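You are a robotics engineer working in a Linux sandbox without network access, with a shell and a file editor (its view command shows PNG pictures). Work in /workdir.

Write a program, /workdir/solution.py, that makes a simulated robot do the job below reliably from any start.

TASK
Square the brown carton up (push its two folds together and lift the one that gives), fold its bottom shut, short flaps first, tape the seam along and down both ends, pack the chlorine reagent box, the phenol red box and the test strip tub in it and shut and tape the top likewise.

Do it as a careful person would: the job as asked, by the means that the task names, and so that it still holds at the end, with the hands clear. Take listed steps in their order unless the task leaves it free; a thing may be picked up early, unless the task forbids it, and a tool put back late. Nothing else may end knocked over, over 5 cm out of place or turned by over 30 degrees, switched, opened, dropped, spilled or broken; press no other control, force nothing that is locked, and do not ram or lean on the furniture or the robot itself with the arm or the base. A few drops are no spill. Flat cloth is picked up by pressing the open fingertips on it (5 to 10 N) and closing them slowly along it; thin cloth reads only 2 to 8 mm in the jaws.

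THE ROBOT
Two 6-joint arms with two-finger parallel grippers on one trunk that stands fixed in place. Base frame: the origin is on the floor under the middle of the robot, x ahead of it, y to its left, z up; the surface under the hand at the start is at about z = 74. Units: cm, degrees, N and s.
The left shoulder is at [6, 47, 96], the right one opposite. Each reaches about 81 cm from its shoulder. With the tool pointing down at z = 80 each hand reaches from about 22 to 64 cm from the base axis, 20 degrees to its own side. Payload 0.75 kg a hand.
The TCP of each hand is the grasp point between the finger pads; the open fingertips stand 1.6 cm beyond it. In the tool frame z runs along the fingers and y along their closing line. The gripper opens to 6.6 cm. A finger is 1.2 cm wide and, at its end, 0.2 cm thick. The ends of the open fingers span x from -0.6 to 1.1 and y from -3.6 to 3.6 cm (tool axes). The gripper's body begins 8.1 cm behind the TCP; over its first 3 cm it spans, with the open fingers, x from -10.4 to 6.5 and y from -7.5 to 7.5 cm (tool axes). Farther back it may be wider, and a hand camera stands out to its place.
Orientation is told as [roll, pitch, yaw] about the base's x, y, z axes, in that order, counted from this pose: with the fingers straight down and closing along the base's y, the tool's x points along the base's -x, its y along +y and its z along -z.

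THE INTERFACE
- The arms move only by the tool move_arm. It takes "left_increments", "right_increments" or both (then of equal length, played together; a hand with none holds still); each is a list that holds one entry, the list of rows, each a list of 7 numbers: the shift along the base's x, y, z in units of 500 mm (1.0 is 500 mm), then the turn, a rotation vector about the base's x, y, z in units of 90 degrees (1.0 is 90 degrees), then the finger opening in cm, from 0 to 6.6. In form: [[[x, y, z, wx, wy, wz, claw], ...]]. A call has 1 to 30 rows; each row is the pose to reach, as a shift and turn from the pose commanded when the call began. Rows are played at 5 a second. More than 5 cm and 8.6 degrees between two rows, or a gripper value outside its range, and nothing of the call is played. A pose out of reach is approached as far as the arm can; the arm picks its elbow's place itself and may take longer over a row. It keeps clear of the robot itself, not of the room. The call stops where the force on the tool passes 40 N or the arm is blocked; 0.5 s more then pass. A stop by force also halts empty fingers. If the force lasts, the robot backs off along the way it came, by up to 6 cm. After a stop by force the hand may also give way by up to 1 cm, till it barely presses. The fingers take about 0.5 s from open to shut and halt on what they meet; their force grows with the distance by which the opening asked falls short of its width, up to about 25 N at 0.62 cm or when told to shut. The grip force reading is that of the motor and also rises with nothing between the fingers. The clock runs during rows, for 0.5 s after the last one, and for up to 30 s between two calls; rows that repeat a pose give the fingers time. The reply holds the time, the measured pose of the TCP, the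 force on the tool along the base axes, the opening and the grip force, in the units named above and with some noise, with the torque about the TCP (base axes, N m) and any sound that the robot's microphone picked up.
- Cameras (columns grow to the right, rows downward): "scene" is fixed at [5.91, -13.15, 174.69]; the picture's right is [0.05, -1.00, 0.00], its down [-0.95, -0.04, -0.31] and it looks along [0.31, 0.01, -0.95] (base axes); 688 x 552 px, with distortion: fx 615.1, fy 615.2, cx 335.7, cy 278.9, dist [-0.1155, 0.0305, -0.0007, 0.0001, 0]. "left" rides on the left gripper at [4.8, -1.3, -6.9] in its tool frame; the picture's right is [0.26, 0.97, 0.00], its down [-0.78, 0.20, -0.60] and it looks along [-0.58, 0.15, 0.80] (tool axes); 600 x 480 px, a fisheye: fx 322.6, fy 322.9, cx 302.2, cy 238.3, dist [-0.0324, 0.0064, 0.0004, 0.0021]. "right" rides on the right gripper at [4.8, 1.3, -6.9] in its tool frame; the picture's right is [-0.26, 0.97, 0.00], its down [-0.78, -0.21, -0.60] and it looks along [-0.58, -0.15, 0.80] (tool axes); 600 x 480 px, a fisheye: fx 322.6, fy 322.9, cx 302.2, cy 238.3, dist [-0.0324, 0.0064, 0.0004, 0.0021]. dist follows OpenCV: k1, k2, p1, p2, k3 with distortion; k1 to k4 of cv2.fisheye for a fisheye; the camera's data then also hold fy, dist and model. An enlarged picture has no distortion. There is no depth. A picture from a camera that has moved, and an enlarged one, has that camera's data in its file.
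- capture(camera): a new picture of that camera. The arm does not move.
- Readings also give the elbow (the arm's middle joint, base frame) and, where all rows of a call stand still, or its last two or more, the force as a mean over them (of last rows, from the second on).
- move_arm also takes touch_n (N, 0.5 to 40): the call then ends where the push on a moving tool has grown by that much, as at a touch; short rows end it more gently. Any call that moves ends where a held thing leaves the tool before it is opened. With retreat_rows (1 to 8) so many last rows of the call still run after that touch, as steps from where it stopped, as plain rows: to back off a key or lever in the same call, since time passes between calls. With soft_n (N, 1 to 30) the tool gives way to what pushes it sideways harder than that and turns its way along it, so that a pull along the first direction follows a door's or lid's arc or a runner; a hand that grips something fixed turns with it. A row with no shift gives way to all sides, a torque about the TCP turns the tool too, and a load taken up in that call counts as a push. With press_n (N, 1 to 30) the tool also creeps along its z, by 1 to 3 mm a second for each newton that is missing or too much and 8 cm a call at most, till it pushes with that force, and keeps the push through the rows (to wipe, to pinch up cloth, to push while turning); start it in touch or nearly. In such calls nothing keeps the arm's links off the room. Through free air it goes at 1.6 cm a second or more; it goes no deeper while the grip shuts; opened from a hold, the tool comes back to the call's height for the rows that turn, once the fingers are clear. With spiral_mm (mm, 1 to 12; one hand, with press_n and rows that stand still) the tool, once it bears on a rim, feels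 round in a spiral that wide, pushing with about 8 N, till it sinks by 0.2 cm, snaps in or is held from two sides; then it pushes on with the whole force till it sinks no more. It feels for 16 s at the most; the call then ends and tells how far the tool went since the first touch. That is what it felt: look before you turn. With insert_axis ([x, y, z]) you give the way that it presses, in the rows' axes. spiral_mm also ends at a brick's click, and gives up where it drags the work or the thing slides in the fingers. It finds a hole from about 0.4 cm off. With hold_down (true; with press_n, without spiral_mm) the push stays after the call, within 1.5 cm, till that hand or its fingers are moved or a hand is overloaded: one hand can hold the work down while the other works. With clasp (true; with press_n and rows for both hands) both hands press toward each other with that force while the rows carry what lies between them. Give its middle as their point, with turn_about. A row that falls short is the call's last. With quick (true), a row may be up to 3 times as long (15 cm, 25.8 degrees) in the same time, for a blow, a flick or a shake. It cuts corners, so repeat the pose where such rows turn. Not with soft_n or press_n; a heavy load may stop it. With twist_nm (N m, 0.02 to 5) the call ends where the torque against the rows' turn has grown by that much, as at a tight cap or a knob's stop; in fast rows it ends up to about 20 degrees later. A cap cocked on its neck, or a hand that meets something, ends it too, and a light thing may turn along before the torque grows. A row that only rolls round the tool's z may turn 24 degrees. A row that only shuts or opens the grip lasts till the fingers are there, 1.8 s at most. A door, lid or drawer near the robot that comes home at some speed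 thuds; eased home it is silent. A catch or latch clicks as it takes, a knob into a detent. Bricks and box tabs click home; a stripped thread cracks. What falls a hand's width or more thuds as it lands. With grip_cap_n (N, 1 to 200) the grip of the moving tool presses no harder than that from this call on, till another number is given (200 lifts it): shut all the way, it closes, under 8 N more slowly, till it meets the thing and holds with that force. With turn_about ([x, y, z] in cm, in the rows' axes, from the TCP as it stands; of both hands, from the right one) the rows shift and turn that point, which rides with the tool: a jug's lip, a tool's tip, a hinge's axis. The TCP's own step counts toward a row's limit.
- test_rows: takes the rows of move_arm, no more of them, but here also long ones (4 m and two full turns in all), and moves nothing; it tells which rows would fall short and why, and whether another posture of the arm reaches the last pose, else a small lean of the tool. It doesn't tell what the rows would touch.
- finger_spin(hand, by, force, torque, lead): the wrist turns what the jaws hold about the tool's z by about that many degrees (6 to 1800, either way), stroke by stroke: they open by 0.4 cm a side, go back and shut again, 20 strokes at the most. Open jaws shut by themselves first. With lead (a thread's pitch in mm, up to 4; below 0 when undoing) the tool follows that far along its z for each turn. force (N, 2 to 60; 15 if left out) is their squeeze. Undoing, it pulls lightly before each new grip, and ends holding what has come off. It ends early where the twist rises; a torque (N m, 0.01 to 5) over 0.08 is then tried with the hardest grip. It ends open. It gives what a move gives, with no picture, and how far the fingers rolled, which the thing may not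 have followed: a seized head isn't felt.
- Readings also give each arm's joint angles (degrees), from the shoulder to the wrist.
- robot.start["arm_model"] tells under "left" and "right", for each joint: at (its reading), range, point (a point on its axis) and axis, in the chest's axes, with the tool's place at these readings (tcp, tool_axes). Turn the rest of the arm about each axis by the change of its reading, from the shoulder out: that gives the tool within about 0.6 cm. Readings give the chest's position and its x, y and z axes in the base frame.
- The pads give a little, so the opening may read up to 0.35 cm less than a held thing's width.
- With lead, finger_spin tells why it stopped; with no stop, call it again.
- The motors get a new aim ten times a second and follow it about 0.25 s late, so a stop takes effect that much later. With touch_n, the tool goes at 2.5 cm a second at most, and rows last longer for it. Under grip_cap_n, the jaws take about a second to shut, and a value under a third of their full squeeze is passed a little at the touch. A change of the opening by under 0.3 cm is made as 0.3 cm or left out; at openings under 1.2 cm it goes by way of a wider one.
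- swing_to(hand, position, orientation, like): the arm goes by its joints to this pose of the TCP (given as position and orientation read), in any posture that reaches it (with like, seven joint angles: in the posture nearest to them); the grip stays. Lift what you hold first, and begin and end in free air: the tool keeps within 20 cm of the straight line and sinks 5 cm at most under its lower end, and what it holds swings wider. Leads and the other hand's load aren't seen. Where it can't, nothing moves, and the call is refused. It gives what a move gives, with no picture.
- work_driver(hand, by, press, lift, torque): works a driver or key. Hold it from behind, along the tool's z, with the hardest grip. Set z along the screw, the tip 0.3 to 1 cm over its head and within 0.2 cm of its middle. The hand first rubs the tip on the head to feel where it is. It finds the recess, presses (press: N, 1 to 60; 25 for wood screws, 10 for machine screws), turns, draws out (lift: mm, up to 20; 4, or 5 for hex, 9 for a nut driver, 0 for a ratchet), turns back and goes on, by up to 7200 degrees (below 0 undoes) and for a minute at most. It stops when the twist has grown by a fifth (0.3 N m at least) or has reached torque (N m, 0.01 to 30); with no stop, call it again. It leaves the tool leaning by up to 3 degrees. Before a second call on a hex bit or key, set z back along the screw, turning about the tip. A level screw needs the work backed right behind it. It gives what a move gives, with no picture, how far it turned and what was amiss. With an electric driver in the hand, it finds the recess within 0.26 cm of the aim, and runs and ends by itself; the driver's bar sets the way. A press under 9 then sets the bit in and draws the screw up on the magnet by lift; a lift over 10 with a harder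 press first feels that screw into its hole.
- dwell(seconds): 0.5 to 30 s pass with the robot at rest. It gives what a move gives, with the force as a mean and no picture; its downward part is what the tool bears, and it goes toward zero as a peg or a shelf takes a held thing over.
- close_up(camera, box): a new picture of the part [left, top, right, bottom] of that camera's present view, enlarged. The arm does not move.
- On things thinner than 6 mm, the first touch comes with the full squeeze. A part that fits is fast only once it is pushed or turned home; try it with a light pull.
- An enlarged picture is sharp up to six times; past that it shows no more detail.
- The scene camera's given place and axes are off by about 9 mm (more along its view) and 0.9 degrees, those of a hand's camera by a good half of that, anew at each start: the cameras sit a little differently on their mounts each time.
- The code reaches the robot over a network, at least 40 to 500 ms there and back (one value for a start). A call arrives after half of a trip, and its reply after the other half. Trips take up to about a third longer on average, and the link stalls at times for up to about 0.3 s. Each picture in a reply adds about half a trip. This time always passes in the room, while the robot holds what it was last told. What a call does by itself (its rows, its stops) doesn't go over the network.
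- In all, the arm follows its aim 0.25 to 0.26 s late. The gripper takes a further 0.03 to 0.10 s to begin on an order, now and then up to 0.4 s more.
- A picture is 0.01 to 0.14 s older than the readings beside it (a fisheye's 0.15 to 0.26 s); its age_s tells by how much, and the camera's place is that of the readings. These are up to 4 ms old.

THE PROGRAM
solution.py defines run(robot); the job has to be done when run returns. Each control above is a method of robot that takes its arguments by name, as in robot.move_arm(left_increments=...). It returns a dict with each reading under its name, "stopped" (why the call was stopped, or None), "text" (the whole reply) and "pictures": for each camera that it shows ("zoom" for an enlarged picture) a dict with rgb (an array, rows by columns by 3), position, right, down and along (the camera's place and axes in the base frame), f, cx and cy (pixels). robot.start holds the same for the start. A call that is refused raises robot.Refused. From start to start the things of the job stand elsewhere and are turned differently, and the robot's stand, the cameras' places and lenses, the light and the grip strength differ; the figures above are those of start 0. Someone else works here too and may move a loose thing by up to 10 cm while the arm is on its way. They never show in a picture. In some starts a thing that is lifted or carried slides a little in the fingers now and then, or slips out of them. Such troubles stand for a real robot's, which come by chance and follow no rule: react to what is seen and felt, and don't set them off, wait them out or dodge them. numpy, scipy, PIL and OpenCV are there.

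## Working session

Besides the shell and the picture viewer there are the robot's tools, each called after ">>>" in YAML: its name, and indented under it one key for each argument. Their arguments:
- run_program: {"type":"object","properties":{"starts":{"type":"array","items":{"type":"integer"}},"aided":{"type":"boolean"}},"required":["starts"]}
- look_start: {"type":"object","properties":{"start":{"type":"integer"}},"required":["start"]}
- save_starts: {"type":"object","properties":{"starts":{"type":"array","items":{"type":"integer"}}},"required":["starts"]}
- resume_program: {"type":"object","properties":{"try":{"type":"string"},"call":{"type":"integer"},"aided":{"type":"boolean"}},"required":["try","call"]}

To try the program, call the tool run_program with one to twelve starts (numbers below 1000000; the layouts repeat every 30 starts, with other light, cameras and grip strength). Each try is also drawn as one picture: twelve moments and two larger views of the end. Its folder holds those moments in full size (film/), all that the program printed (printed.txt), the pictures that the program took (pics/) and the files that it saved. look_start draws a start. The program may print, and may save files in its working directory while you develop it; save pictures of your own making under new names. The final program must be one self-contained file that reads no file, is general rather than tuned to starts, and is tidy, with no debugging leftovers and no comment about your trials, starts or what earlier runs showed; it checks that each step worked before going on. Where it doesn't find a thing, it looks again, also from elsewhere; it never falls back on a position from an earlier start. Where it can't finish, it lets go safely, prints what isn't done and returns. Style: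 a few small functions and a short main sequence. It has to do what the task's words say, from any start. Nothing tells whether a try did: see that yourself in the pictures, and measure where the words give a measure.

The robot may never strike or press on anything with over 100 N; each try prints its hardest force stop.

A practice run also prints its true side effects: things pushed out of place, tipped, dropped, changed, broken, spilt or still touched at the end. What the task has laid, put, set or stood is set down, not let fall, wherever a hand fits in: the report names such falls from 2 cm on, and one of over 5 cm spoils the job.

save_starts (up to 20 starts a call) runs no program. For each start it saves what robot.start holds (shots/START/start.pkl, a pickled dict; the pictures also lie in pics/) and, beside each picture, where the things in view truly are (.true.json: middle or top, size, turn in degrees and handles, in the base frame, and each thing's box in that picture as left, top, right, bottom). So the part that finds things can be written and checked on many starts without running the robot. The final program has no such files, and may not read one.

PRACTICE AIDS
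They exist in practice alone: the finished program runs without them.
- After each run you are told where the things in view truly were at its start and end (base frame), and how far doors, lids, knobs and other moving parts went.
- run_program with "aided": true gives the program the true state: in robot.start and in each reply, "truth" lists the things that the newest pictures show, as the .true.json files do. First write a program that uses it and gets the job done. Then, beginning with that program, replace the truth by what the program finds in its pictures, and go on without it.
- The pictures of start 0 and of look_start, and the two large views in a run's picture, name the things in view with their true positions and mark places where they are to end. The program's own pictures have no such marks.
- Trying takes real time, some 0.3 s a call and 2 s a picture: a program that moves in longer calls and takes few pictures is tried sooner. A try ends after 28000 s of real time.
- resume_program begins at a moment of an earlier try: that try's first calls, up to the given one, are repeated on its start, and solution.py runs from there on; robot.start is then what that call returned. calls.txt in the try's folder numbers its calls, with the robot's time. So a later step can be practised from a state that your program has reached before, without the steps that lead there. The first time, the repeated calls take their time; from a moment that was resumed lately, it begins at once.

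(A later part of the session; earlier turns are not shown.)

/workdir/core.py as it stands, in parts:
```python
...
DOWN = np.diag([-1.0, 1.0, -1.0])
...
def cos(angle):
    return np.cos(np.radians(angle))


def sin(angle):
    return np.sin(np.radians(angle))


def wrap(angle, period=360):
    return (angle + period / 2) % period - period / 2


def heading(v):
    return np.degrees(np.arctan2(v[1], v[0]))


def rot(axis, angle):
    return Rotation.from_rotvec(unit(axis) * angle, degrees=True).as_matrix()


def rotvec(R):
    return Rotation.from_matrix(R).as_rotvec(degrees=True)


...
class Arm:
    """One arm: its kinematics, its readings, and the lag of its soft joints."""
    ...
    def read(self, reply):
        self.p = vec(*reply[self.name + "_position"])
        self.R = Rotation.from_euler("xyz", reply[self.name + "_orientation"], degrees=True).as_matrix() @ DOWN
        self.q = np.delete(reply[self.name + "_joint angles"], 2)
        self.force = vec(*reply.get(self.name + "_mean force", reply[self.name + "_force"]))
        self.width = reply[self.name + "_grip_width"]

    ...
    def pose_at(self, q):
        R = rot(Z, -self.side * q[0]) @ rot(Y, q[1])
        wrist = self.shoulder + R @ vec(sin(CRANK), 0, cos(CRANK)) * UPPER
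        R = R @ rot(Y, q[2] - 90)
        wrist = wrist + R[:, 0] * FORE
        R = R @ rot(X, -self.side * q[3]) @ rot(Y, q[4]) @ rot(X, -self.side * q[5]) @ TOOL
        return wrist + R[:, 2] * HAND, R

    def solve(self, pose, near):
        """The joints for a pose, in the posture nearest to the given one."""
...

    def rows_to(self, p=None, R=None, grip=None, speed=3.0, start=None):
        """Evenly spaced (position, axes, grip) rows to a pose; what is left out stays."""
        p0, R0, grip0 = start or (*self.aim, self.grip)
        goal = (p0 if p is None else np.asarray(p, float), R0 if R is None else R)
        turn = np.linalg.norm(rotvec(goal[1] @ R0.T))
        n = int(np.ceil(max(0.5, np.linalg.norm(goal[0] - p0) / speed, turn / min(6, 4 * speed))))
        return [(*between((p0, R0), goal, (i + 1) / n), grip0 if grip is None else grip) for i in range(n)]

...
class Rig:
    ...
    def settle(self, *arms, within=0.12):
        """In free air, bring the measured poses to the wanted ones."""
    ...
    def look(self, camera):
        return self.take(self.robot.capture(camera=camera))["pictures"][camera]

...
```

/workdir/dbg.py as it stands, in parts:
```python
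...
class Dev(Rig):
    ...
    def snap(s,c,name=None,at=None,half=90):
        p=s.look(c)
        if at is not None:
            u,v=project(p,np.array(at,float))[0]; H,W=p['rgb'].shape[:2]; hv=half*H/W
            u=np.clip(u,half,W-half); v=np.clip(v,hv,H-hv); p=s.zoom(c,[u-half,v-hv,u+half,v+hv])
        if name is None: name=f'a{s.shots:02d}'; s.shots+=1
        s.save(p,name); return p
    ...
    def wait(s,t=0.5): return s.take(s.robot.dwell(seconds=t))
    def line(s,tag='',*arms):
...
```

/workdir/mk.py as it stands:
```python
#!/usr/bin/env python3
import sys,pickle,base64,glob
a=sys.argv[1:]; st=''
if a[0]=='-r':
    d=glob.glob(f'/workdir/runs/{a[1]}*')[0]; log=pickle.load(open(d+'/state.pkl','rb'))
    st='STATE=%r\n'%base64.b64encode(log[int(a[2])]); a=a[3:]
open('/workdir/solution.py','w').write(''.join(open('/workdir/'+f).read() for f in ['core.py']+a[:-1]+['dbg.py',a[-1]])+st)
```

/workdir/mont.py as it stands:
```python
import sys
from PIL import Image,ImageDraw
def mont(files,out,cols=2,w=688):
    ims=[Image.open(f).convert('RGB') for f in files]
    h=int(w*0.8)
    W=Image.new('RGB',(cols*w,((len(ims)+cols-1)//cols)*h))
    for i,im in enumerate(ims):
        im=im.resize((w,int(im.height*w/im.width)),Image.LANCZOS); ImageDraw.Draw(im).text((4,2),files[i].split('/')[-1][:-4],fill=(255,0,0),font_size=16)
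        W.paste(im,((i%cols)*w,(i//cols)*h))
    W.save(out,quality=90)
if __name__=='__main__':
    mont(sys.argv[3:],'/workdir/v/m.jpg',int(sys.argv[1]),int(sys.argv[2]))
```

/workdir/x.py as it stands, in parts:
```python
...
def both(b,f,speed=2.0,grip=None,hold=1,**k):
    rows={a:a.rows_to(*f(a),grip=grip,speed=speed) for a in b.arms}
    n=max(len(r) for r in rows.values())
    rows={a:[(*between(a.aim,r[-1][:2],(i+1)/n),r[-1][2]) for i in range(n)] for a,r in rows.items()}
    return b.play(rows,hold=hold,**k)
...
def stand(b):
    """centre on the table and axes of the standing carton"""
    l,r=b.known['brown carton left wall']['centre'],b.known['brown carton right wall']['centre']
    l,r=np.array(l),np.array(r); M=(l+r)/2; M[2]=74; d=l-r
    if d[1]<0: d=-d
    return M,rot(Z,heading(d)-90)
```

>>> resume_program:
  try: "035_start12"
  call: 155
  aided: true

```text
start 12: the program ran to its end; ended at 240 s after 10 calls; force stops 0; side effects: none; picture: runs/037_start12/film.png
truly, at the start (base frame, cm): brown carton middle [36.0, -4.1, 74.2], turned -78.0 degrees; chlorine reagent box middle [42.6, 20.5, 75.7], turned -34.0 degrees; brown carton inside top [31.6, -5.0, 81.8], turned -78.0 degrees; phenol red box middle [31.6, 26.9, 75.5], turned 141.0 degrees; test strip tub middle [55.7, 16.3, 76.2], turned -112.0 degrees; brown carton left bottom flap middle [26.9, -2.5, 74.8], turned to 0.0 degrees (shut 90.0, open 0.0); brown carton left top flap middle [43.5, 1.1, 74.8], turned to 0.0 degrees (shut 90.0, open 0.0); brown carton front bottom flap middle [27.3, -6.0, 74.2], turned to 0.0 degrees (shut 90.0, open 0.0); brown carton left wall middle [35.2, -0.7, 74.8], turned to 2.0 degrees (shut 90.0, open 0.0); brown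 carton back bottom flap middle [30.5, -20.6, 75.1], turned to 0.0 degrees (shut 90.0, open 0.0); brown carton back wall middle [39.2, -18.7, 75.1], turned to 178.0 degrees (shut 90.0, open 0.0); brown carton front top flap middle [44.7, -2.2, 74.2], turned to 0.0 degrees (shut 90.0, open 0.0); brown carton back top flap middle [47.9, -16.8, 75.1], turned to 0.0 degrees (shut 90.0, open 0.0)
truly, at the end (base frame, cm): brown carton middle [32.7, 2.5, 86.6], turned -93.0 degrees; chlorine reagent box middle [42.4, 31.6, 75.7], turned 0.0 degrees; brown carton inside top [40.3, 2.2, 91.1], turned -93.0 degrees; phenol red box middle [31.6, 26.9, 75.5], turned 141.0 degrees; test strip tub middle [56.2, 17.9, 76.2], turned -106.0 degrees; brown carton left bottom flap middle [40.6, 9.5, 91.5], turned to 86.6 degrees (shut 90.0, open 0.0); brown carton right bottom flap middle [40.1, -5.3, 91.6], turned to 85.2 degrees (shut 90.0, open 0.0); brown carton left wall middle [40.9, 13.3, 86.6], turned to 89.0 degrees (shut 90.0, open 0.0); brown carton front bottom flap middle [32.6, 2.5, 95.5], turned to -0.9 degrees (shut 90.0, open 0.0); brown carton back bottom flap middle [48.1, 1.6, 95.5], turned to -0.6 degrees (shut 90.0, open 0.0); brown carton right wall middle [39.9, -9.1, 86.6], turned to 89.0 degrees (shut 90.0, open 0.0); brown carton back wall middle [48.0, 1.6, 86.6], turned to 91.0 degrees (shut 90.0, open 0.0); brown carton left top flap middle [40.9, 13.3, 78.2], turned to 0.1 degrees (shut 90.0, open 0.0); brown carton right top flap middle [39.8, -9.1, 78.2], turned to -0.0 degrees (shut 90.0, open 0.0); brown carton front top flap middle [32.8, 2.5, 77.8], turned to 1.4 degrees (shut 90.0, open 0.0); brown carton back top flap middle [47.9, 1.6, 77.8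], turned to 1.6 degrees (shut 90.0, open 0.0)
truly, parts that move: brown carton left bottom flap turns from 90 (shut) to 0 (open) degrees: 0 at the start, 0 to 146.3 on the way, 86.6 at the end; brown carton left top flap turns from 90 (shut) to 0 (open) degrees: 0 at the start, 0 to 0.1 on the way, 0.1 at the end; brown carton front bottom flap turns from 90 (shut) to 0 (open) degrees: 0 at the start, -0.9 to 0.6 on the way, -0.9 at the end; brown carton left wall turns from 90 (shut) to 0 (open) degrees: 2 at the start, 2 to 90.1 on the way, 89 at the end; brown carton back bottom flap turns from 90 (shut) to 0 (open) degrees: 0 at the start, -0.6 to 0 on the way, -0.6 at the end; brown carton back wall turns from 90 (shut) to 0 (open) degrees: 178 at the start, 89.9 to 178 on the way, 91 at the end; brown carton front top flap turns from 90 (shut) to 0 (open) degrees: 0 at the start, -0.6 to 12 on the way, 1.4 at the end; brown carton back top flap turns from 90 (shut) to 0 (open) degrees: 0 at the start, -3.4 to 5.3 on the way, 1.6 at the end
[157] d3.8 h-3.5 a133 d3.3 h-2.8 a130 L[39.9 8.5 89.4] e[-0.67 -1.2 0.51] F[-4 1 9] w0.0 R[40.1 -7.5 90.1] e[-0.1 0.82 1.21] F[-7 -6 2] w0.0 C[32.6, 1.1, 86.6] y-91 t90 W=89 fb=-1 ft=5 lb=146 rb=140
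[158] d3.7 h-3.4 a132 d3.2 h-3.1 a135 L[39.6 8.6 89.5] e[-0.97 -1.8 1.41] F[8 -16 10] w0.0 R[39.7 -7.7 89.8] e[-0.45 1.32 1.69] F[8 14 4] w0.0 C[32.3, 1.2, 86.6] y-92 t90 W=89 bt=-1 fb=-1 ft=6 lb=145 rb=147
[159] d3.7 h-3.4 a133 d3.2 h-3.1 a134 L[39.2 8.6 89.5] e[-1.42 -2.56 1.59] F[8 -21 11] w0.0 R[39.1 -7.6 89.8] e[-1.05 2.16 1.91] F[9 20 2] w0.0 C[31.8, 1.2, 86.6] y-92 t90 W=90 bt=-3 fb=-1 ft=9 lb=145 rb=146
[160] d3.7 h-3.4 a132 d3.2 h-3.1 a134 L[38.7 8.6 89.5] e[-1.93 -3.25 1.6 ] F[9 -25 9] w0.0 R[38.5 -7.6 89.8] e[-1.6 2.89 1.91] F[8 24 3] w0.0 C[31.4, 1.2, 86.5] y-92 t89 W=90 bt=-3 fb=-1 ft=12 lb=144 rb=146
[162] back L[40 8.4 89.2] e[-0.57 -0.29 -0.66] F[-7 7 0] w0.0 R[40.2 -6.7 91 ] e[-0.04 0.54 1.13] F[-8 -8 0] w0.0 C[32.5, 1.5, 86.6] y-92 t90 W=89 bt=2 fb=-1 ft=2 lb=143 rb=127
[165] free C[32.7, 2.5, 86.6] y-93 t90 W=89 bt=2 fb=-1 ft=1 lb=87 rb=85
```

```bash
cd /workdir; cat > e29.py <<'E'
def main(b,L,R):
    b.look('scene')
    M,Rz=stand(b); w,u,_=Rz.T; print(M,heading(w))
    def pose(a,t,r=5,out=0,aside=0):
        Q=Rz@rot(Y,a.side*10)@rot(X,-a.side*(42 if a is L else 30))@rot(Z,a.side*90)@DOWN
        return M+u*a.side*aside+w*a.side*(7.7+out-r*sin(t)+0.4*cos(t))+Z*(17.7+r*cos(t)+0.3*sin(t))-Q@[0.2,0,1.6],Q
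    both(b,lambda a:pose(a,0,11,3,12),speed=3,grip=0)
    both(b,lambda a:pose(a,0,5.5,3,8),speed=3)
    both(b,lambda a:pose(a,0,5.5,2),speed=3); b.settle(L,R); b.line('',L,R); b.look('scene'); print(L.q,R.q)
    for t in [0,25,50,70,85,97,107]:
        both(b,lambda a:pose(a,t,5.5),speed=1); b.line(f't{t}',L,R)
    b.snap('scene'); b.wait(20); b.line('held')
    both(b,lambda a:pose(a,30,6),speed=1); b.line('back',L,R)
    both(b,lambda a:pose(a,10,10,0,14),speed=3); b.snap('scene',at=M+Z*17); b.line('free')
E
./mk.py -r 037 165 x.py e29.py
```

```text
(no output)
```

>>> resume_program:
  try: "037_start12"
  call: 165
  aided: true

```text
start 12: the program ran to its end; ended at 287 s after 21 calls; force stops 0; side effects: none; picture: runs/038_start12/film.png
truly, at the start (base frame, cm): brown carton middle [36.0, -4.1, 74.2], turned -78.0 degrees; chlorine reagent box middle [42.6, 20.5, 75.7], turned -34.0 degrees; brown carton inside top [31.6, -5.0, 81.8], turned -78.0 degrees; phenol red box middle [31.6, 26.9, 75.5], turned 141.0 degrees; test strip tub middle [55.7, 16.3, 76.2], turned -112.0 degrees; brown carton left bottom flap middle [26.9, -2.5, 74.8], turned to 0.0 degrees (shut 90.0, open 0.0); brown carton left top flap middle [43.5, 1.1, 74.8], turned to 0.0 degrees (shut 90.0, open 0.0); brown carton front bottom flap middle [27.3, -6.0, 74.2], turned to 0.0 degrees (shut 90.0, open 0.0); brown carton left wall middle [35.2, -0.7, 74.8], turned to 2.0 degrees (shut 90.0, open 0.0); brown carton back bottom flap middle [30.5, -20.6, 75.1], turned to 0.0 degrees (shut 90.0, open 0.0); brown carton back wall middle [39.2, -18.7, 75.1], turned to 178.0 degrees (shut 90.0, open 0.0); brown carton front top flap middle [44.7, -2.2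, 74.2], turned to 0.0 degrees (shut 90.0, open 0.0); brown carton back top flap middle [47.9, -16.8, 75.1], turned to 0.0 degrees (shut 90.0, open 0.0)
truly, at the end (base frame, cm): brown carton middle [29.0, 1.9, 86.6], turned -83.0 degrees; chlorine reagent box middle [42.4, 31.6, 75.7], turned 0.0 degrees; brown carton inside top [36.7, 2.8, 91.1], turned -83.0 degrees; phenol red box middle [31.6, 26.9, 75.5], turned 141.0 degrees; test strip tub middle [56.2, 17.9, 76.2], turned -106.0 degrees; brown carton right bottom flap middle [37.7, -4.9, 91.5], turned to 87.8 degrees (shut 90.0, open 0.0); brown carton back bottom flap middle [43.4, 2.9, 95.4], turned to 14.2 degrees (shut 90.0, open 0.0); brown carton front bottom flap middle [32.1, 2.2, 94.0], turned to 53.3 degrees (shut 90.0, open 0.0); brown carton left bottom flap middle [35.7, 9.7, 91.4], turned to 88.8 degrees (shut 90.0, open 0.0); brown carton right wall middle [38.0, -8.7, 86.6], turned to 87.4 degrees (shut 90.0, open 0.0); brown carton left wall middle [35.4, 13.6, 86.6], turned to 87.4 degrees (shut 90.0, open 0.0); brown carton back wall middle [44.4, 3.0, 86.6], turned to 92.6 degrees (shut 90.0, open 0.0); brown carton right top flap middle [38.0, -8.7, 78.2], turned to -0.0 degrees (shut 90.0, open 0.0); brown carton left top flap middle [35.4, 13.5, 78.2], turned to 0.1 degrees (shut 90.0, open 0.0); brown carton back top flap middle [44.4, 3.1, 77.8], turned to -1.0 degrees (shut 90.0, open 0.0); brown carton front top flap middle [29.2, 1.9, 77.8], turned to 1.9 degrees (shut 90.0, open 0.0)
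truly, parts that move: brown carton left bottom flap turns from 90 (shut) to 0 (open) degrees: 0 at the start, 0 to 146.3 on the way, 88.8 at the end; brown carton left top flap turns from 90 (shut) to 0 (open) degrees: 0 at the start, 0 to 0.1 on the way, 0.1 at the end; brown carton front bottom flap turns from 90 (shut) to 0 (open) degrees: 0 at the start, -0.9 to 90.3 on the way, 53.3 at the end; brown carton left wall turns from 90 (shut) to 0 (open) degrees: 2 at the start, 2 to 90.1 on the way, 87.4 at the end; brown carton back bottom flap turns from 90 (shut) to 0 (open) degrees: 0 at the start, -0.6 to 29.5 on the way, 14.2 at the end; brown carton back wall turns from 90 (shut) to 0 (open) degrees: 178 at the start, 89.9 to 178 on the way, 92.6 at the end; brown carton front top flap turns from 90 (shut) to 0 (open) degrees: 0 at the start, 0 to 12 on the way, 1.9 at the end; brown carton back top flap turns from 90 (shut) to 0 (open) degrees: 0 at the start, -4.7 to 2.4 on the way, -1 at the end
[40.4  2.1 74. ] -2.55615007857827
[172] L[50.4 3 96.3] e[-0.36 0.1 -1.9 ] F[2 -2 1] w0.0 R[30.2 1.4 98.6] e[0.2 -0.14 0.15] F[5 9 -0] w0.0 C[32.7, 2.5, 86.6] y-93 t90 W=89 bt=2 fb=-1 ft=1 lb=87 rb=85
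[ 33.   51.4  36.7  40.7  79.8 122.5] [ 62.   17.7  85.9   5.5  45.7 149. ]
[174] t0 L[48.9 3.7 96.8] e[0.13 0.73 -1.48] F[19 -9 1] w0.0 R[31.8 1.7 99 ] e[-0.2 0.22 0.5 ] F[-7 -10 -2] w0.0 C[32.4, 2.7, 86.6] y-89 t90 W=88 bb=5 bt=1 fb=6 ft=1 lb=86 rb=85
[175] t25 L[47.6 4.7 96.6] e[1.25 1.64 -1.23] F[20 -6 1] w0.0 R[33.3 2.1 98.8] e[-1.11 0.67 0.71] F[-11 -11 -0] w0.0 C[32.6, 2.9, 86.6] y-86 t90 W=88 bb=15 bt=1 fb=15 ft=1 lb=86 rb=86
[176] t50 L[46.5 5.1 96.4] e[2.12 1.97 -0.11] F[19 -6 4] w0.0 R[34.5 2.7 97.8] e[-1.89 1.39 1.1 ] F[-10 -7 4] w0.0 C[32.2, 2.9, 86.6] y-85 t90 W=89 bb=22 bt=-1 fb=35 ft=4 lb=87 rb=85
[177] t70 L[45.8 5.1 96 ] e[2.55 1.93 1.09] F[16 -2 10] w0.0 R[35.6 2.7 96.5] e[-1.83 1.47 1.33] F[-8 -4 4] w0.0 C[31.9, 2.9, 86.6] y-85 t90 W=89 bb=30 bt=-3 fb=56 ft=7 lb=88 rb=87
[178] t85 L[45.1 4.8 93.6] e[2.19 1.61 0.1 ] F[8 1 12] w0.0 R[36.3 2.4 94.7] e[-1.55 1.15 1 ] F[-5 -1 6] w0.0 C[29.7, 2.3, 86.6] y-83 t90 W=87 bb=19 bt=-4 fb=82 ft=4 lb=90 rb=89
[179] t97 L[45.1 4.7 93.4] e[2.23 1.49 1.08] F[8 4 21] w0.0 R[36.9 2.2 93.7] e[-1.03 0.94 1.11] F[-1 3 7] w0.0 C[29.6, 2.3, 86.6] y-83 t90 W=87 bb=21 bt=-5 fb=90 ft=5 lb=90 rb=90
[180] t107 L[45.4 4.6 93.3] e[2.41 1.4 1.88] F[6 5 24] w0.0 R[37.1 2.2 93.6] e[-0.67 0.96 1.99] F[-1 2 15] w0.0 C[29.8, 2.3, 86.6] y-83 t90 W=87 bb=24 bt=-3 fb=90 ft=3 lb=90 rb=90
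[182] held C[29.8, 2.3, 86.6] y-83 t90 W=87 bb=24 bt=-3 fb=90 ft=3 lb=90 rb=90
[183] back L[45.4 3.1 96.6] e[-0.32 0.04 -1.5 ] F[-4 2 1] w0.0 R[35.3 1.4 98.8] e[0.23 0.09 0.54] F[1 1 -5] w0.0 C[29.0, 1.9, 86.6] y-83 t90 W=87 bb=14 bt=-1 fb=53 ft=2 lb=89 rb=88
[186] free C[29.0, 1.9, 86.6] y-83 t90 W=87 bb=14 bt=-1 fb=53 ft=2 lb=89 rb=88
```

```bash
cd /workdir; cat > an5.py <<'E'
exec(open('core.py').read())
import pickle,glob
np.set_printoptions(precision=2,suppress=True,linewidth=170)
st=pickle.load(open('shots/12/start.pkl','rb'))
def jac(a,q):
    p,R=a.pose_at(q); J=[]
    for j in range(6):
        d=q.copy(); d[j]+=0.01; p1,R1=a.pose_at(d); J.append(np.r_[(p1-p)/np.radians(0.01)/100,rotvec(R1@R.T)/0.01])
    return np.array(J).T
for side in (0,1):
  for runs in (['024','025','026','027','028'],['030','032','033','034','035','037','038']):
    A=[];B=[]
    for r in runs:
        log=pickle.load(open(glob.glob(f'runs/{r}*/state.pkl')[0],'rb'))
        for n,s in log.items():
            d=pickle.loads(s)[side]; a=Arm(d['name'],st); a.__dict__.update(d)
            qm=a.solve((a.p,a.R),a.q); qc=a.solve(a.command,a.q)
            A.append(jac(a,qm).T@np.r_[a.force,0,0,0]); B.append(wrap(qm-qc))
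    A=np.array(A);B=np.array(B)
    print(side,len(A))
    for j in range(5):
        k=np.polyfit(A[:,j],B[:,j],1); print(j,'deg/Nm',k,'K',(57.3/k[0]).round(0),'res',(B[:,j]-np.polyval(k,A[:,j])).std().round(2),B[:,j].std().round(2))
E
python3 an5.py; python3 -c "
import pickle
d=pickle.load(open('/workdir/runs/038_start12/a00.pkl','rb'))['last']
print(d['text']); print(d.keys())"
```

```text
0 172
0 deg/Nm [ 0.39 -0.22] K 147.0 res 0.46 0.55
1 deg/Nm [ 0.25 -0.29] K 228.0 res 1.53 1.58
2 deg/Nm [0.15 0.88] K 377.0 res 0.36 0.4
3 deg/Nm [0.28 0.66] K 203.0 res 0.65 0.65
4 deg/Nm [-0.08  0.5 ] K -757.0 res 1.18 1.19
0 132
0 deg/Nm [ 0.47 -0.05] K 122.0 res 0.7 1.16
1 deg/Nm [0.28 1.39] K 207.0 res 0.89 1.32
2 deg/Nm [0.11 1.3 ] K 545.0 res 1.37 1.4
3 deg/Nm [ 0.72 -0.07] K 79.0 res 0.48 0.69
4 deg/Nm [ 0.04 -0.87] K 1610.0 res 0.94 0.94
1 172
0 deg/Nm [ 0.49 -0.26] K 116.0 res 0.33 0.49
1 deg/Nm [0.28 0.4 ] K 207.0 res 0.32 1.05
2 deg/Nm [0.19 0.58] K 299.0 res 0.24 0.34
3 deg/Nm [0.45 0.09] K 127.0 res 0.23 0.31
4 deg/Nm [0.08 0.17] K 749.0 res 0.25 0.27
1 132
0 deg/Nm [0.71 0.24] K 81.0 res 0.64 1.2
1 deg/Nm [0.27 0.22] K 215.0 res 0.69 1.04
2 deg/Nm [ 0.13 -0.86] K 449.0 res 0.75 0.81
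3 deg/Nm [ 0.7  -1.21] K 82.0 res 1.27 1.33
4 deg/Nm [0.01 0.83] K 6214.0 res 0.83 0.83
clock: 260.1
left_position: [45.37, 4.61, 93.3]
left_orientation: [15.4, 43.1, 103.9]
left_force: [6.4, 5.0, 24.2]
left_ft_torque: [0.85, 0.6, -0.01]
left_grip_width: 0.0
left_grip_force: 23.1
left_joint angles: [34.4, 34.3, 0.0, 75.3, 48.9, 57.7, 109.5]
left_elbow: [24.0, 34.71, 117.41]
right_position: [37.14, 2.2, 93.63]
right_orientation: [12.8, 30.4, -86.2]
right_force: [-1.4, 1.5, 15.2]
right_ft_torque: [-0.23, 0.15, 0.07]
right_grip_width: 0.0
right_grip_force: 23.3
right_joint angles: [54.9, 27.7, 0.0, 80.6, 12.3, 40.5, 137.4]
right_elbow: [17.0, -31.3, 119.8]
left joints allow a turn about the tool's z of: [280.0, -60.0]
right joints allow a turn about the tool's z of: [30.0, -310.0]
chest position: [-0.06, 0.02, 96.01]
chest axes: [[1.0, 0.0, 0.0005], [0.0, 1.0, 0.0], [-0.0005, 0.0, 1.0]]
stops so far: 4, the hardest at 42 N
dict_keys(['stopped', 'text', 'clock', 'left_position', 'left_orientation', 'left_force', 'left_ft_torque', 'left_grip_width', 'left_grip_force', 'left_joint angles', 'left_elbow', 'right_position', 'right_orientation', 'right_force', 'right_ft_torque', 'right_grip_width', 'right_grip_force', 'right_joint angles', 'right_elbow', "left joints allow a turn about the tool's z of", "right joints allow a turn about the tool's z of", 'chest position', 'chest axes', 'stops so far', 'truth'])
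```

```bash
cd /workdir; python3 - <<'E'
s=open('core.py').read()
s=s.replace('''    def rows_to(self, p=None''','''    def resync(self):
        """After a long move in free air, put what is amiss down to the reckoning of the command."""
        self.command = (self.command[0] + self.error, self.R @ self.aim[1].T @ self.command[1])

    def rows_to(self, p=None''',1)
open('core.py','w').write(s)
s=open('e29.py').read()
s=s.replace("speed=3,grip=0)","speed=3,grip=0); b.line('',L,R); L.resync(); R.resync()")
s=s.replace("[0,25,50,70,85,97,107]","[0,25,50,70,85,95,103]")
open('e29.py','w').write(s)
E
./mk.py -r 037 165 x.py e29.py
```

```text
(no output)
```

>>> resume_program:
  try: "037_start12"
  call: 165
  aided: true

```text
start 12: the program ran to its end; ended at 286 s after 21 calls; force stops 0; side effects: none; picture: runs/039_start12/film.png
truly, at the start (base frame, cm): brown carton middle [36.0, -4.1, 74.2], turned -78.0 degrees; chlorine reagent box middle [42.6, 20.5, 75.7], turned -34.0 degrees; brown carton inside top [31.6, -5.0, 81.8], turned -78.0 degrees; phenol red box middle [31.6, 26.9, 75.5], turned 141.0 degrees; test strip tub middle [55.7, 16.3, 76.2], turned -112.0 degrees; brown carton left bottom flap middle [26.9, -2.5, 74.8], turned to 0.0 degrees (shut 90.0, open 0.0); brown carton left top flap middle [43.5, 1.1, 74.8], turned to 0.0 degrees (shut 90.0, open 0.0); brown carton front bottom flap middle [27.3, -6.0, 74.2], turned to 0.0 degrees (shut 90.0, open 0.0); brown carton left wall middle [35.2, -0.7, 74.8], turned to 2.0 degrees (shut 90.0, open 0.0); brown carton back bottom flap middle [30.5, -20.6, 75.1], turned to 0.0 degrees (shut 90.0, open 0.0); brown carton back wall middle [39.2, -18.7, 75.1], turned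 to 178.0 degrees (shut 90.0, open 0.0); brown carton front top flap middle [44.7, -2.2, 74.2], turned to 0.0 degrees (shut 90.0, open 0.0); brown carton back top flap middle [47.9, -16.8, 75.1], turned to 0.0 degrees (shut 90.0, open 0.0)
truly, at the end (base frame, cm): brown carton middle [39.2, 0.9, 86.6], turned -75.0 degrees; chlorine reagent box middle [42.4, 31.6, 75.7], turned 0.0 degrees; brown carton inside top [46.6, 2.9, 91.1], turned -75.0 degrees; phenol red box middle [31.6, 26.9, 75.5], turned 141.0 degrees; test strip tub middle [56.2, 17.9, 76.2], turned -106.0 degrees; brown carton left bottom flap middle [44.6, 9.7, 91.5], turned to 87.4 degrees (shut 90.0, open 0.0); brown carton back bottom flap middle [51.8, 3.7, 94.7], turned to 39.1 degrees (shut 90.0, open 0.0); brown carton front bottom flap middle [39.6, 1.1, 95.5], turned to 7.3 degrees (shut 90.0, open 0.0); brown carton left wall middle [43.7, 13.4, 86.6], turned to 87.5 degrees (shut 90.0, open 0.0); brown carton right bottom flap middle [48.7, -4.4, 91.4], turned to 88.5 degrees (shut 90.0, open 0.0); brown carton back wall middle [54.1, 4.3, 86.6], turned to 92.5 degrees (shut 90.0, open 0.0); brown carton right wall middle [49.6, -8.2, 86.6], turned to 87.5 degrees (shut 90.0, open 0.0); brown carton left top flap middle [43.7, 13.4, 78.2], turned to 0.1 degrees (shut 90.0, open 0.0); brown carton front top flap middle [39.1, 0.9, 77.8], turned to -0.5 degrees (shut 90.0, open 0.0); brown carton back top flap middle [54.0, 4.3, 77.8], turned to 2.0 degrees (shut 90.0, open 0.0); brown carton right top flap middle [49.6, -8.2, 78.2], turned to -0.0 degrees (shut 90.0, open 0.0)
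truly, parts that move: brown carton left bottom flap turns from 90 (shut) to 0 (open) degrees: 0 at the start, 0 to 89 on the way, 87.4 at the end; brown carton left top flap turns from 90 (shut) to 0 (open) degrees: 0 at the start, 0 to 0.1 on the way, 0.1 at the end; brown carton front bottom flap turns from 90 (shut) to 0 (open) degrees: 0 at the start, -0.9 to 21 on the way, 7.3 at the end; brown carton left wall turns from 90 (shut) to 0 (open) degrees: 2 at the start, 2 to 89 on the way, 87.5 at the end; brown carton back bottom flap turns from 90 (shut) to 0 (open) degrees: 0 at the start, -0.6 to 83.5 on the way, 39.1 at the end; brown carton back wall turns from 90 (shut) to 0 (open) degrees: 178 at the start, 91 to 178 on the way, 92.5 at the end; brown carton front top flap turns from 90 (shut) to 0 (open) degrees: 0 at the start, -4.3 to 1.4 on the way, -0.5 at the end; brown carton back top flap turns from 90 (shut) to 0 (open) degrees: 0 at the start, 0 to 8.1 on the way, 2 at the end
[40.4  2.1 74. ] -2.55615007857827
[167] L[52.2 14.8 102.8] e[-0.06 -0.02 -0.92] F[1 0 2] w0.0 R[28.7 -10.2 104.7] e[0.16 0.2 0.73] F[5 7 2] w0.0 C[32.7, 2.5, 86.6] y-93 t90 W=89 bt=2 fb=-1 ft=1 lb=87 rb=85
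[172] L[50.6 2.8 98.3] e[-0.09 -0.04 0.07] F[17 -10 0] w0.0 R[30 1.6 98.3] e[-0.04 0.06 -0.15] F[-3 -5 0] w0.0 C[32.7, 2.5, 86.6] y-93 t90 W=89 bt=2 fb=-1 ft=1 lb=87 rb=85
[ 32.9  51.1  33.6  40.7  80.9 122.7] [ 61.9  17.9  86.3   6.8  45.  148.3]
[174] t0 L[49 3.3 98.4] e[0.26 0.33 0.16] F[19 -11 2] w0.0 R[31.5 1.7 98.3] e[-0.53 0.19 -0.14] F[-6 -8 -1] w0.0 C[32.7, 2.6, 86.6] y-90 t90 W=88 bb=4 bt=1 fb=4 ft=1 lb=87 rb=85
[175] t25 L[47.6 4.2 98.2] e[1.23 1.13 0.37] F[18 -8 3] w0.0 R[33.2 2 98.2] e[-1.16 0.57 0.08] F[-10 -10 0] w0.0 C[32.9, 2.7, 86.6] y-87 t90 W=88 bb=14 bt=1 fb=14 ft=1 lb=86 rb=86
[176] t50 L[46.2 4.5 97.6] e[1.82 1.38 1.09] F[17 -8 4] w0.0 R[33.9 2.7 97.3] e[-2.45 1.39 0.53] F[-13 -9 6] w0.0 C[33.1, 2.8, 86.6] y-87 t90 W=89 bb=30 bt=2 fb=20 lb=86 rb=86
[177] t70 L[44.9 4.4 95.9] e[1.62 1.25 0.99] F[15 -6 3] w0.0 R[34.4 3.2 96.1] e[-3.06 1.93 0.99] F[-13 -7 7] w0.0 C[33.9, 2.9, 86.6] y-87 t90 W=89 bb=59 bt=8 fb=21 ft=-4 lb=87 rb=88
[178] t85 L[44.2 4.2 94 ] e[1.29 0.94 0.51] F[5 0 6] w0.0 R[35.9 2.5 94.3] e[-1.94 1.22 0.55] F[-4 0 8] w0.0 C[36.4, 2.2, 86.6] y-80 t90 W=87 bb=84 bt=3 fb=13 ft=-2 lb=89 rb=90
[179] t95 L[42.6 3 93.4] e[-0.24 -0.25 0.79] F[3 -1 10] w0.0 R[37.8 1.3 93.1] e[-0.12 0.04 0.29] F[-1 -1 8] w0.0 C[38.7, 1.1, 86.6] y-74 t90 W=87 bb=73 bt=4 fb=8 ft=-2 lb=88 rb=89
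[180] t103 L[42.9 3 93.4] e[0.05 -0.18 1.56] F[1 2 18] w0.0 R[38.1 1.4 93 ] e[0.26 0.13 1 ] F[2 2 14] w0.0 C[39.0, 1.1, 86.6] y-74 t90 W=88 bb=73 bt=5 fb=8 ft=-4 lb=88 rb=89
[182] held C[39.0, 1.1, 86.6] y-74 t90 W=88 bb=73 bt=5 fb=7 ft=-4 lb=88 rb=89
[183] back L[45.4 3.1 98 ] e[-0.25 -0.01 -0.11] F[-12 8 -2] w0.0 R[35.1 1.4 98.4] e[-0.01 -0 0.04] F[1 2 -6] w0.0 C[39.2, 0.9, 86.6] y-75 t90 W=88 bb=39 bt=2 fb=7 lb=87 rb=88
[186] free C[39.2, 0.9, 86.6] y-75 t90 W=88 bb=39 bt=2 fb=7 lb=87 rb=88
```

```bash
cd /workdir; cat >> x.py <<'E'
def track(b,f,steps,gain=0.7,mask=(1,1,1),off=None,cap=3.5):
    off=off or {a:np.zeros(3) for a in b.arms}
    for s in steps:
        both(b,lambda a:(f(a,*s)[0]+off[a],f(a,*s)[1]),speed=1)
        for a in b.arms: off[a]=np.clip(off[a]+gain*(f(a,*s)[0]-a.p)*mask,-cap,cap)
        b.line(str(s)+' '+str((L_:=b.left).p-f(L_,*s)[0])+str(b.right.p-f(b.right,*s)[0]))
    return off
E
cat > e29.py <<'E'
def main(b,L,R):
    b.look('scene')
    M,Rz=stand(b); w,u,_=Rz.T; print(M,heading(w))
    def pose(a,d,h,aside=0):
        Q=Rz@rot(Y,a.side*8)@rot(X,-a.side*(42 if a is L else 30))@rot(Z,a.side*90)@DOWN
        return M+u*a.side*aside+w*a.side*(8-d)+Z*(17.7+h)-Q@[0.2,0,1.6],Q
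    both(b,lambda a:pose(a,-3,11,12),speed=3,grip=0); L.resync(); R.resync()
    both(b,lambda a:pose(a,-3,5,8),speed=3)
    both(b,lambda a:pose(a,-2,5),speed=3); b.settle(L,R); b.look('scene')
    track(b,pose,[(0,5),(1,5),(2,5),(3,5),(3.5,5),(3.8,4.5),(4.1,3.7),(4.4,2.8),(4.5,2),(4.5,1),(4.5,0.3),(4.5,0)],mask=(1,1,0.5))
    b.line('',L,R); b.snap('scene')
    both(b,lambda a:pose(a,3,7),speed=1); b.line('back',L,R)
    both(b,lambda a:pose(a,0,10,14),speed=3); b.snap('scene',at=M+Z*17); b.line('free')
E
./mk.py -r 037 165 x.py e29.py
```

```text
(no output)
```

>>> resume_program:
  try: "037_start12"
  call: 165
  aided: true

```text
start 12: the program ran to its end; ended at 272 s after 25 calls; force stops 0; side effects: none; picture: runs/040_start12/film.png
truly, at the start (base frame, cm): brown carton middle [36.0, -4.1, 74.2], turned -78.0 degrees; chlorine reagent box middle [42.6, 20.5, 75.7], turned -34.0 degrees; brown carton inside top [31.6, -5.0, 81.8], turned -78.0 degrees; phenol red box middle [31.6, 26.9, 75.5], turned 141.0 degrees; test strip tub middle [55.7, 16.3, 76.2], turned -112.0 degrees; brown carton left bottom flap middle [26.9, -2.5, 74.8], turned to 0.0 degrees (shut 90.0, open 0.0); brown carton left top flap middle [43.5, 1.1, 74.8], turned to 0.0 degrees (shut 90.0, open 0.0); brown carton front bottom flap middle [27.3, -6.0, 74.2], turned to 0.0 degrees (shut 90.0, open 0.0); brown carton left wall middle [35.2, -0.7, 74.8], turned to 2.0 degrees (shut 90.0, open 0.0); brown carton back bottom flap middle [30.5, -20.6, 75.1], turned to 0.0 degrees (shut 90.0, open 0.0); brown carton back wall middle [39.2, -18.7, 75.1], turned to 178.0 degrees (shut 90.0, open 0.0); brown carton front top flap middle [44.7, -2.2,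 74.2], turned to 0.0 degrees (shut 90.0, open 0.0); brown carton back top flap middle [47.9, -16.8, 75.1], turned to 0.0 degrees (shut 90.0, open 0.0)
truly, at the end (base frame, cm): brown carton middle [39.9, 0.7, 86.6], turned -77.0 degrees; chlorine reagent box middle [42.4, 31.6, 75.7], turned 0.0 degrees; brown carton inside top [47.4, 2.5, 91.1], turned -77.0 degrees; phenol red box middle [31.6, 26.9, 75.5], turned 141.0 degrees; test strip tub middle [56.2, 17.9, 76.2], turned -106.0 degrees; brown carton left bottom flap middle [45.7, 9.6, 91.6], turned to 86.4 degrees (shut 90.0, open 0.0); brown carton back bottom flap middle [53.7, 3.8, 95.3], turned to 19.7 degrees (shut 90.0, open 0.0); brown carton left wall middle [44.9, 13.3, 86.6], turned to 88.9 degrees (shut 90.0, open 0.0); brown carton front bottom flap middle [40.4, 0.8, 95.5], turned to 6.5 degrees (shut 90.0, open 0.0); brown carton back wall middle [55.0, 4.1, 86.6], turned to 91.1 degrees (shut 90.0, open 0.0); brown carton right bottom flap middle [49.2, -4.8, 91.6], turned to 85.2 degrees (shut 90.0, open 0.0); brown carton right wall middle [50.1, -8.5, 86.6], turned to 88.9 degrees (shut 90.0, open 0.0); brown carton left top flap middle [44.8, 13.3, 78.1], turned to 0.1 degrees (shut 90.0, open 0.0); brown carton back top flap middle [54.6, 4.0, 77.8], turned to 6.0 degrees (shut 90.0, open 0.0); brown carton front top flap middle [39.9, 0.7, 77.8], turned to -0.0 degrees (shut 90.0, open 0.0); brown carton right top flap middle [50.0, -8.5, 78.1], turned to -0.0 degrees (shut 90.0, open 0.0)
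truly, parts that move: brown carton left bottom flap turns from 90 (shut) to 0 (open) degrees: 0 at the start, 0 to 86.6 on the way, 86.4 at the end; brown carton left top flap turns from 90 (shut) to 0 (open) degrees: 0 at the start, 0 to 0.1 on the way, 0.1 at the end; brown carton front bottom flap turns from 90 (shut) to 0 (open) degrees: 0 at the start, -0.9 to 19.9 on the way, 6.5 at the end; brown carton left wall turns from 90 (shut) to 0 (open) degrees: 2 at the start, 2 to 89 on the way, 88.9 at the end; brown carton back bottom flap turns from 90 (shut) to 0 (open) degrees: 0 at the start, -0.6 to 39.4 on the way, 19.7 at the end; brown carton back wall turns from 90 (shut) to 0 (open) degrees: 178 at the start, 91 to 178 on the way, 91.1 at the end; brown carton front top flap turns from 90 (shut) to 0 (open) degrees: 0 at the start, -0.1 to 1.4 on the way, -0 at the end; brown carton back top flap turns from 90 (shut) to 0 (open) degrees: 0 at the start, 0 to 17.4 on the way, 6 at the end
[40.4  2.1 74. ] -2.55615007857827
[174] (0, 5) [0.58 0.7 -0.26][-0.49 0.22 0.1 ] C[32.7, 2.5, 86.6] y-88 t90 W=88 bb=5 bt=1 fb=5 ft=1 lb=86 rb=85
[175] (1, 5) [0.98 0.91 -0.15][-0.48 0.2 0.04] C[32.8, 2.4, 86.6] y-86 t90 W=88 bb=8 bt=1 fb=11 ft=1 lb=86 rb=85
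[176] (2, 5) [1.2 1.01 -0.1 ][-0.47 0.16 -0.06] C[33.0, 2.1, 86.6] y-83 t90 W=88 bb=14 bt=1 fb=16 lb=86 rb=86
[177] (3, 5) [1.14 0.86 -0.04][-1.27 0.7 -0.14] C[32.9, 2.5, 86.6] y-84 t90 W=88 bb=22 bt=1 fb=20 lb=86 rb=86
[178] (3.5, 5) [-1.49 -1.52 0.65][0.08 0.14 -0.02] C[35.5, 1.9, 86.6] y-85 t90 W=88 bb=23 bt=4 fb=14 lb=86 rb=86
[179] (3.8, 4.5) [-1.7 -1.32 0.51][1.8 -1.1 -0.08] C[39.2, 0.7, 86.6] y-77 t90 W=88 bb=18 bt=2 fb=7 lb=86 rb=86
[180] (4.1, 3.7) [-0.55 -0.43 -0.45][0.56 -0.29 -0.08] C[39.2, 0.7, 86.6] y-77 t90 W=88 bb=18 bt=2 fb=7 lb=86 rb=86
[181] (4.4, 2.8) [-0.24 -0.34 0.09][0.13 -0.08 -0.08] C[39.6, 0.8, 87.0] y-77 t92 W=88 bb=23 bt=2 fb=7 lb=86 rb=86
[182] (4.5, 2) [-0.19 -0.31 0.41][0.04 -0.03 0.02] C[40.3, 0.9, 87.5] y-77 t93 W=89 bb=32 bt=4 fb=7 lb=86 rb=87
[183] (4.5, 1) [-0.12 -0.27 0.85][0.02 -0.06 -0.18] C[41.0, 1.0, 87.2] y-77 t93 W=89 bb=37 bt=11 fb=6 lb=86 rb=87
[184] (4.5, 0.3) [-0.09 -0.29 1.16][0.05 0.01 0.08] C[41.5, 1.1, 86.6] y-77 t91 W=89 bb=39 bt=17 fb=5 lb=86 rb=87
[185] (4.5, 0) [0.06 -0.31 1.49][0.01 -0.06 0.02] C[41.5, 1.1, 86.6] y-77 t91 W=89 bb=39 bt=17 fb=6 lb=86 rb=87
[185] L[44.2 2.8 94.2] e[-0.26 -1 2.4 ] F[6 -4 22] w0.0 R[36.7 1.2 93 ] e[-0.03 -0.16 -0.14] F[1 0 3] w0.0 C[41.5, 1.1, 86.6] y-77 t91 W=89 bb=39 bt=17 fb=6 lb=86 rb=87
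[187] back L[45.6 3.2 99.5] e[-0.01 0.07 -0.26] F[-11 9 -2] w0.0 R[35.3 1.4 100 ] e[0.16 0 -0 ] F[3 3 -5] w0.0 C[39.9, 0.7, 86.6] y-77 t90 W=89 bb=20 bt=6 fb=6 lb=86 rb=85
[190] free C[39.9, 0.7, 86.6] y-77 t90 W=89 bb=20 bt=6 fb=6 lb=86 rb=85
```

```bash
cd /workdir; cat > e30.py <<'E'
def main(b,L,R):
    b.snap('scene',at=[40,2,97],half=90); b.snap('left'); b.snap('right'); b.line('',L,R); print(L.q,R.q)
    for k in range(3):
        both(b,lambda a:(a.aim[0]-X*a.side*0.45,a.aim[1]),speed=1); b.line('',L,R)
    b.snap('scene',at=[40,2,97],half=90)
E
./mk.py -r 040 177 x.py e30.py
```

```text
(no output)
```

>>> resume_program:
  try: "040_start12"
  call: 177
  aided: true

```text
start 12: the program ran to its end; ended at 262 s after 9 calls; force stops 0; side effects: none; picture: runs/041_start12/film.png
truly, at the start (base frame, cm): brown carton middle [36.0, -4.1, 74.2], turned -78.0 degrees; chlorine reagent box middle [42.6, 20.5, 75.7], turned -34.0 degrees; brown carton inside top [31.6, -5.0, 81.8], turned -78.0 degrees; phenol red box middle [31.6, 26.9, 75.5], turned 141.0 degrees; test strip tub middle [55.7, 16.3, 76.2], turned -112.0 degrees; brown carton left bottom flap middle [26.9, -2.5, 74.8], turned to 0.0 degrees (shut 90.0, open 0.0); brown carton left top flap middle [43.5, 1.1, 74.8], turned to 0.0 degrees (shut 90.0, open 0.0); brown carton front bottom flap middle [27.3, -6.0, 74.2], turned to 0.0 degrees (shut 90.0, open 0.0); brown carton left wall middle [35.2, -0.7, 74.8], turned to 2.0 degrees (shut 90.0, open 0.0); brown carton back bottom flap middle [30.5, -20.6, 75.1], turned to 0.0 degrees (shut 90.0, open 0.0); brown carton back wall middle [39.2, -18.7, 75.1], turned to 178.0 degrees (shut 90.0, open 0.0); brown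 carton front top flap middle [44.7, -2.2, 74.2], turned to 0.0 degrees (shut 90.0, open 0.0); brown carton back top flap middle [47.9, -16.8, 75.1], turned to 0.0 degrees (shut 90.0, open 0.0)
truly, at the end (base frame, cm): brown carton middle [38.8, 1.4, 86.6], turned -78.0 degrees; chlorine reagent box middle [42.4, 31.6, 75.7], turned 0.0 degrees; phenol red box middle [31.6, 26.9, 75.5], turned 141.0 degrees; test strip tub middle [56.2, 17.9, 76.2], turned -106.0 degrees; brown carton front bottom flap middle [39.4, 1.5, 95.5], turned to 8.5 degrees (shut 90.0, open 0.0); brown carton right bottom flap middle [48.0, -4.4, 91.6], turned to 86.2 degrees (shut 90.0, open 0.0); brown carton left bottom flap middle [44.7, 10.0, 91.6], turned to 86.4 degrees (shut 90.0, open 0.0); brown carton back bottom flap middle [52.8, 3.9, 95.3], turned to 18.1 degrees (shut 90.0, open 0.0); brown carton right wall middle [48.7, -8.2, 86.6], turned to 88.2 degrees (shut 90.0, open 0.0); brown carton back wall middle [53.9, 4.2, 86.6], turned to 91.8 degrees (shut 90.0, open 0.0); brown carton left wall middle [44.1, 13.7, 86.6], turned to 88.2 degrees (shut 90.0, open 0.0); brown carton front top flap middle [38.8, 1.4, 77.8], turned to -0.1 degrees (shut 90.0, open 0.0); brown carton left top flap middle [44.1, 13.7, 78.2], turned to 0.1 degrees (shut 90.0, open 0.0); brown carton back top flap middle [53.9, 4.1, 77.8], turned to 1.4 degrees (shut 90.0, open 0.0); leaflet middle [71.4, -14.1, 87.3], turned -91.0 degrees
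truly, parts that move: brown carton left bottom flap turns from 90 (shut) to 0 (open) degrees: 0 at the start, 0 to 86.6 on the way, 86.4 at the end; brown carton left top flap turns from 90 (shut) to 0 (open) degrees: 0 at the start, 0 to 0.1 on the way, 0.1 at the end; brown carton front bottom flap turns from 90 (shut) to 0 (open) degrees: 0 at the start, -0.9 to 23 on the way, 8.5 at the end; brown carton left wall turns from 90 (shut) to 0 (open) degrees: 2 at the start, 2 to 89 on the way, 88.2 at the end; brown carton back bottom flap turns from 90 (shut) to 0 (open) degrees: 0 at the start, -0.6 to 34 on the way, 18.1 at the end; brown carton back wall turns from 90 (shut) to 0 (open) degrees: 178 at the start, 91 to 178 on the way, 91.8 at the end; brown carton front top flap turns from 90 (shut) to 0 (open) degrees: 0 at the start, -0.1 to 1.4 on the way, -0.1 at the end; brown carton back top flap turns from 90 (shut) to 0 (open) degrees: 0 at the start, 0 to 1.6 on the way, 1.4 at the end
[181] L[46.7 4 97.7] e[3.07 2.69 -0.23] F[21 -7 0] w0.0 R[33.9 2.1 97.8] e[-2.28 1.11 -0.11] F[-13 -11 -0] w0.0 C[32.9, 2.6, 86.6] y-85 t90 W=89 bb=23 bt=1 fb=20 lb=86 rb=86
[ 35.1  35.1  63.8  40.8  64.7 116.3] [ 56.7  23.6  78.1  13.8  50.3 139. ]
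[182] L[46.1 3.6 97.8] e[2.88 2.39 -0.08] F[21 -7 0] w0.0 R[34 2.3 97.8] e[-2.67 1.38 -0.16] F[-13 -10 0] w0.0 C[32.8, 2.8, 86.6] y-87 t90 W=89 bb=27 bt=1 fb=22 lb=86 rb=86
[183] L[45.3 3.3 98.2] e[2.56 2.06 0.23] F[18 -7 2] w0.0 R[34.2 2.4 97.8] e[-2.89 1.47 -0.13] F[-14 -10 0] w0.0 C[32.9, 3.0, 86.6] y-88 t90 W=89 bb=34 bt=1 fb=23 lb=86 rb=87
[184] L[42 1.1 98.3] e[-0.29 -0.16 0.36] F[8 -8 0] w0.0 R[37.8 0.7 97.9] e[0.21 -0.27 -0.04] F[-4 -10 -1] w0.0 C[38.8, 1.4, 86.6] y-78 t90 W=88 bb=18 bt=1 fb=8 lb=86 rb=86
```

```bash
cd /workdir; python3 mont.py 2 600 runs/041_start12/a0[0-3].png
```

```text
(no output)
```

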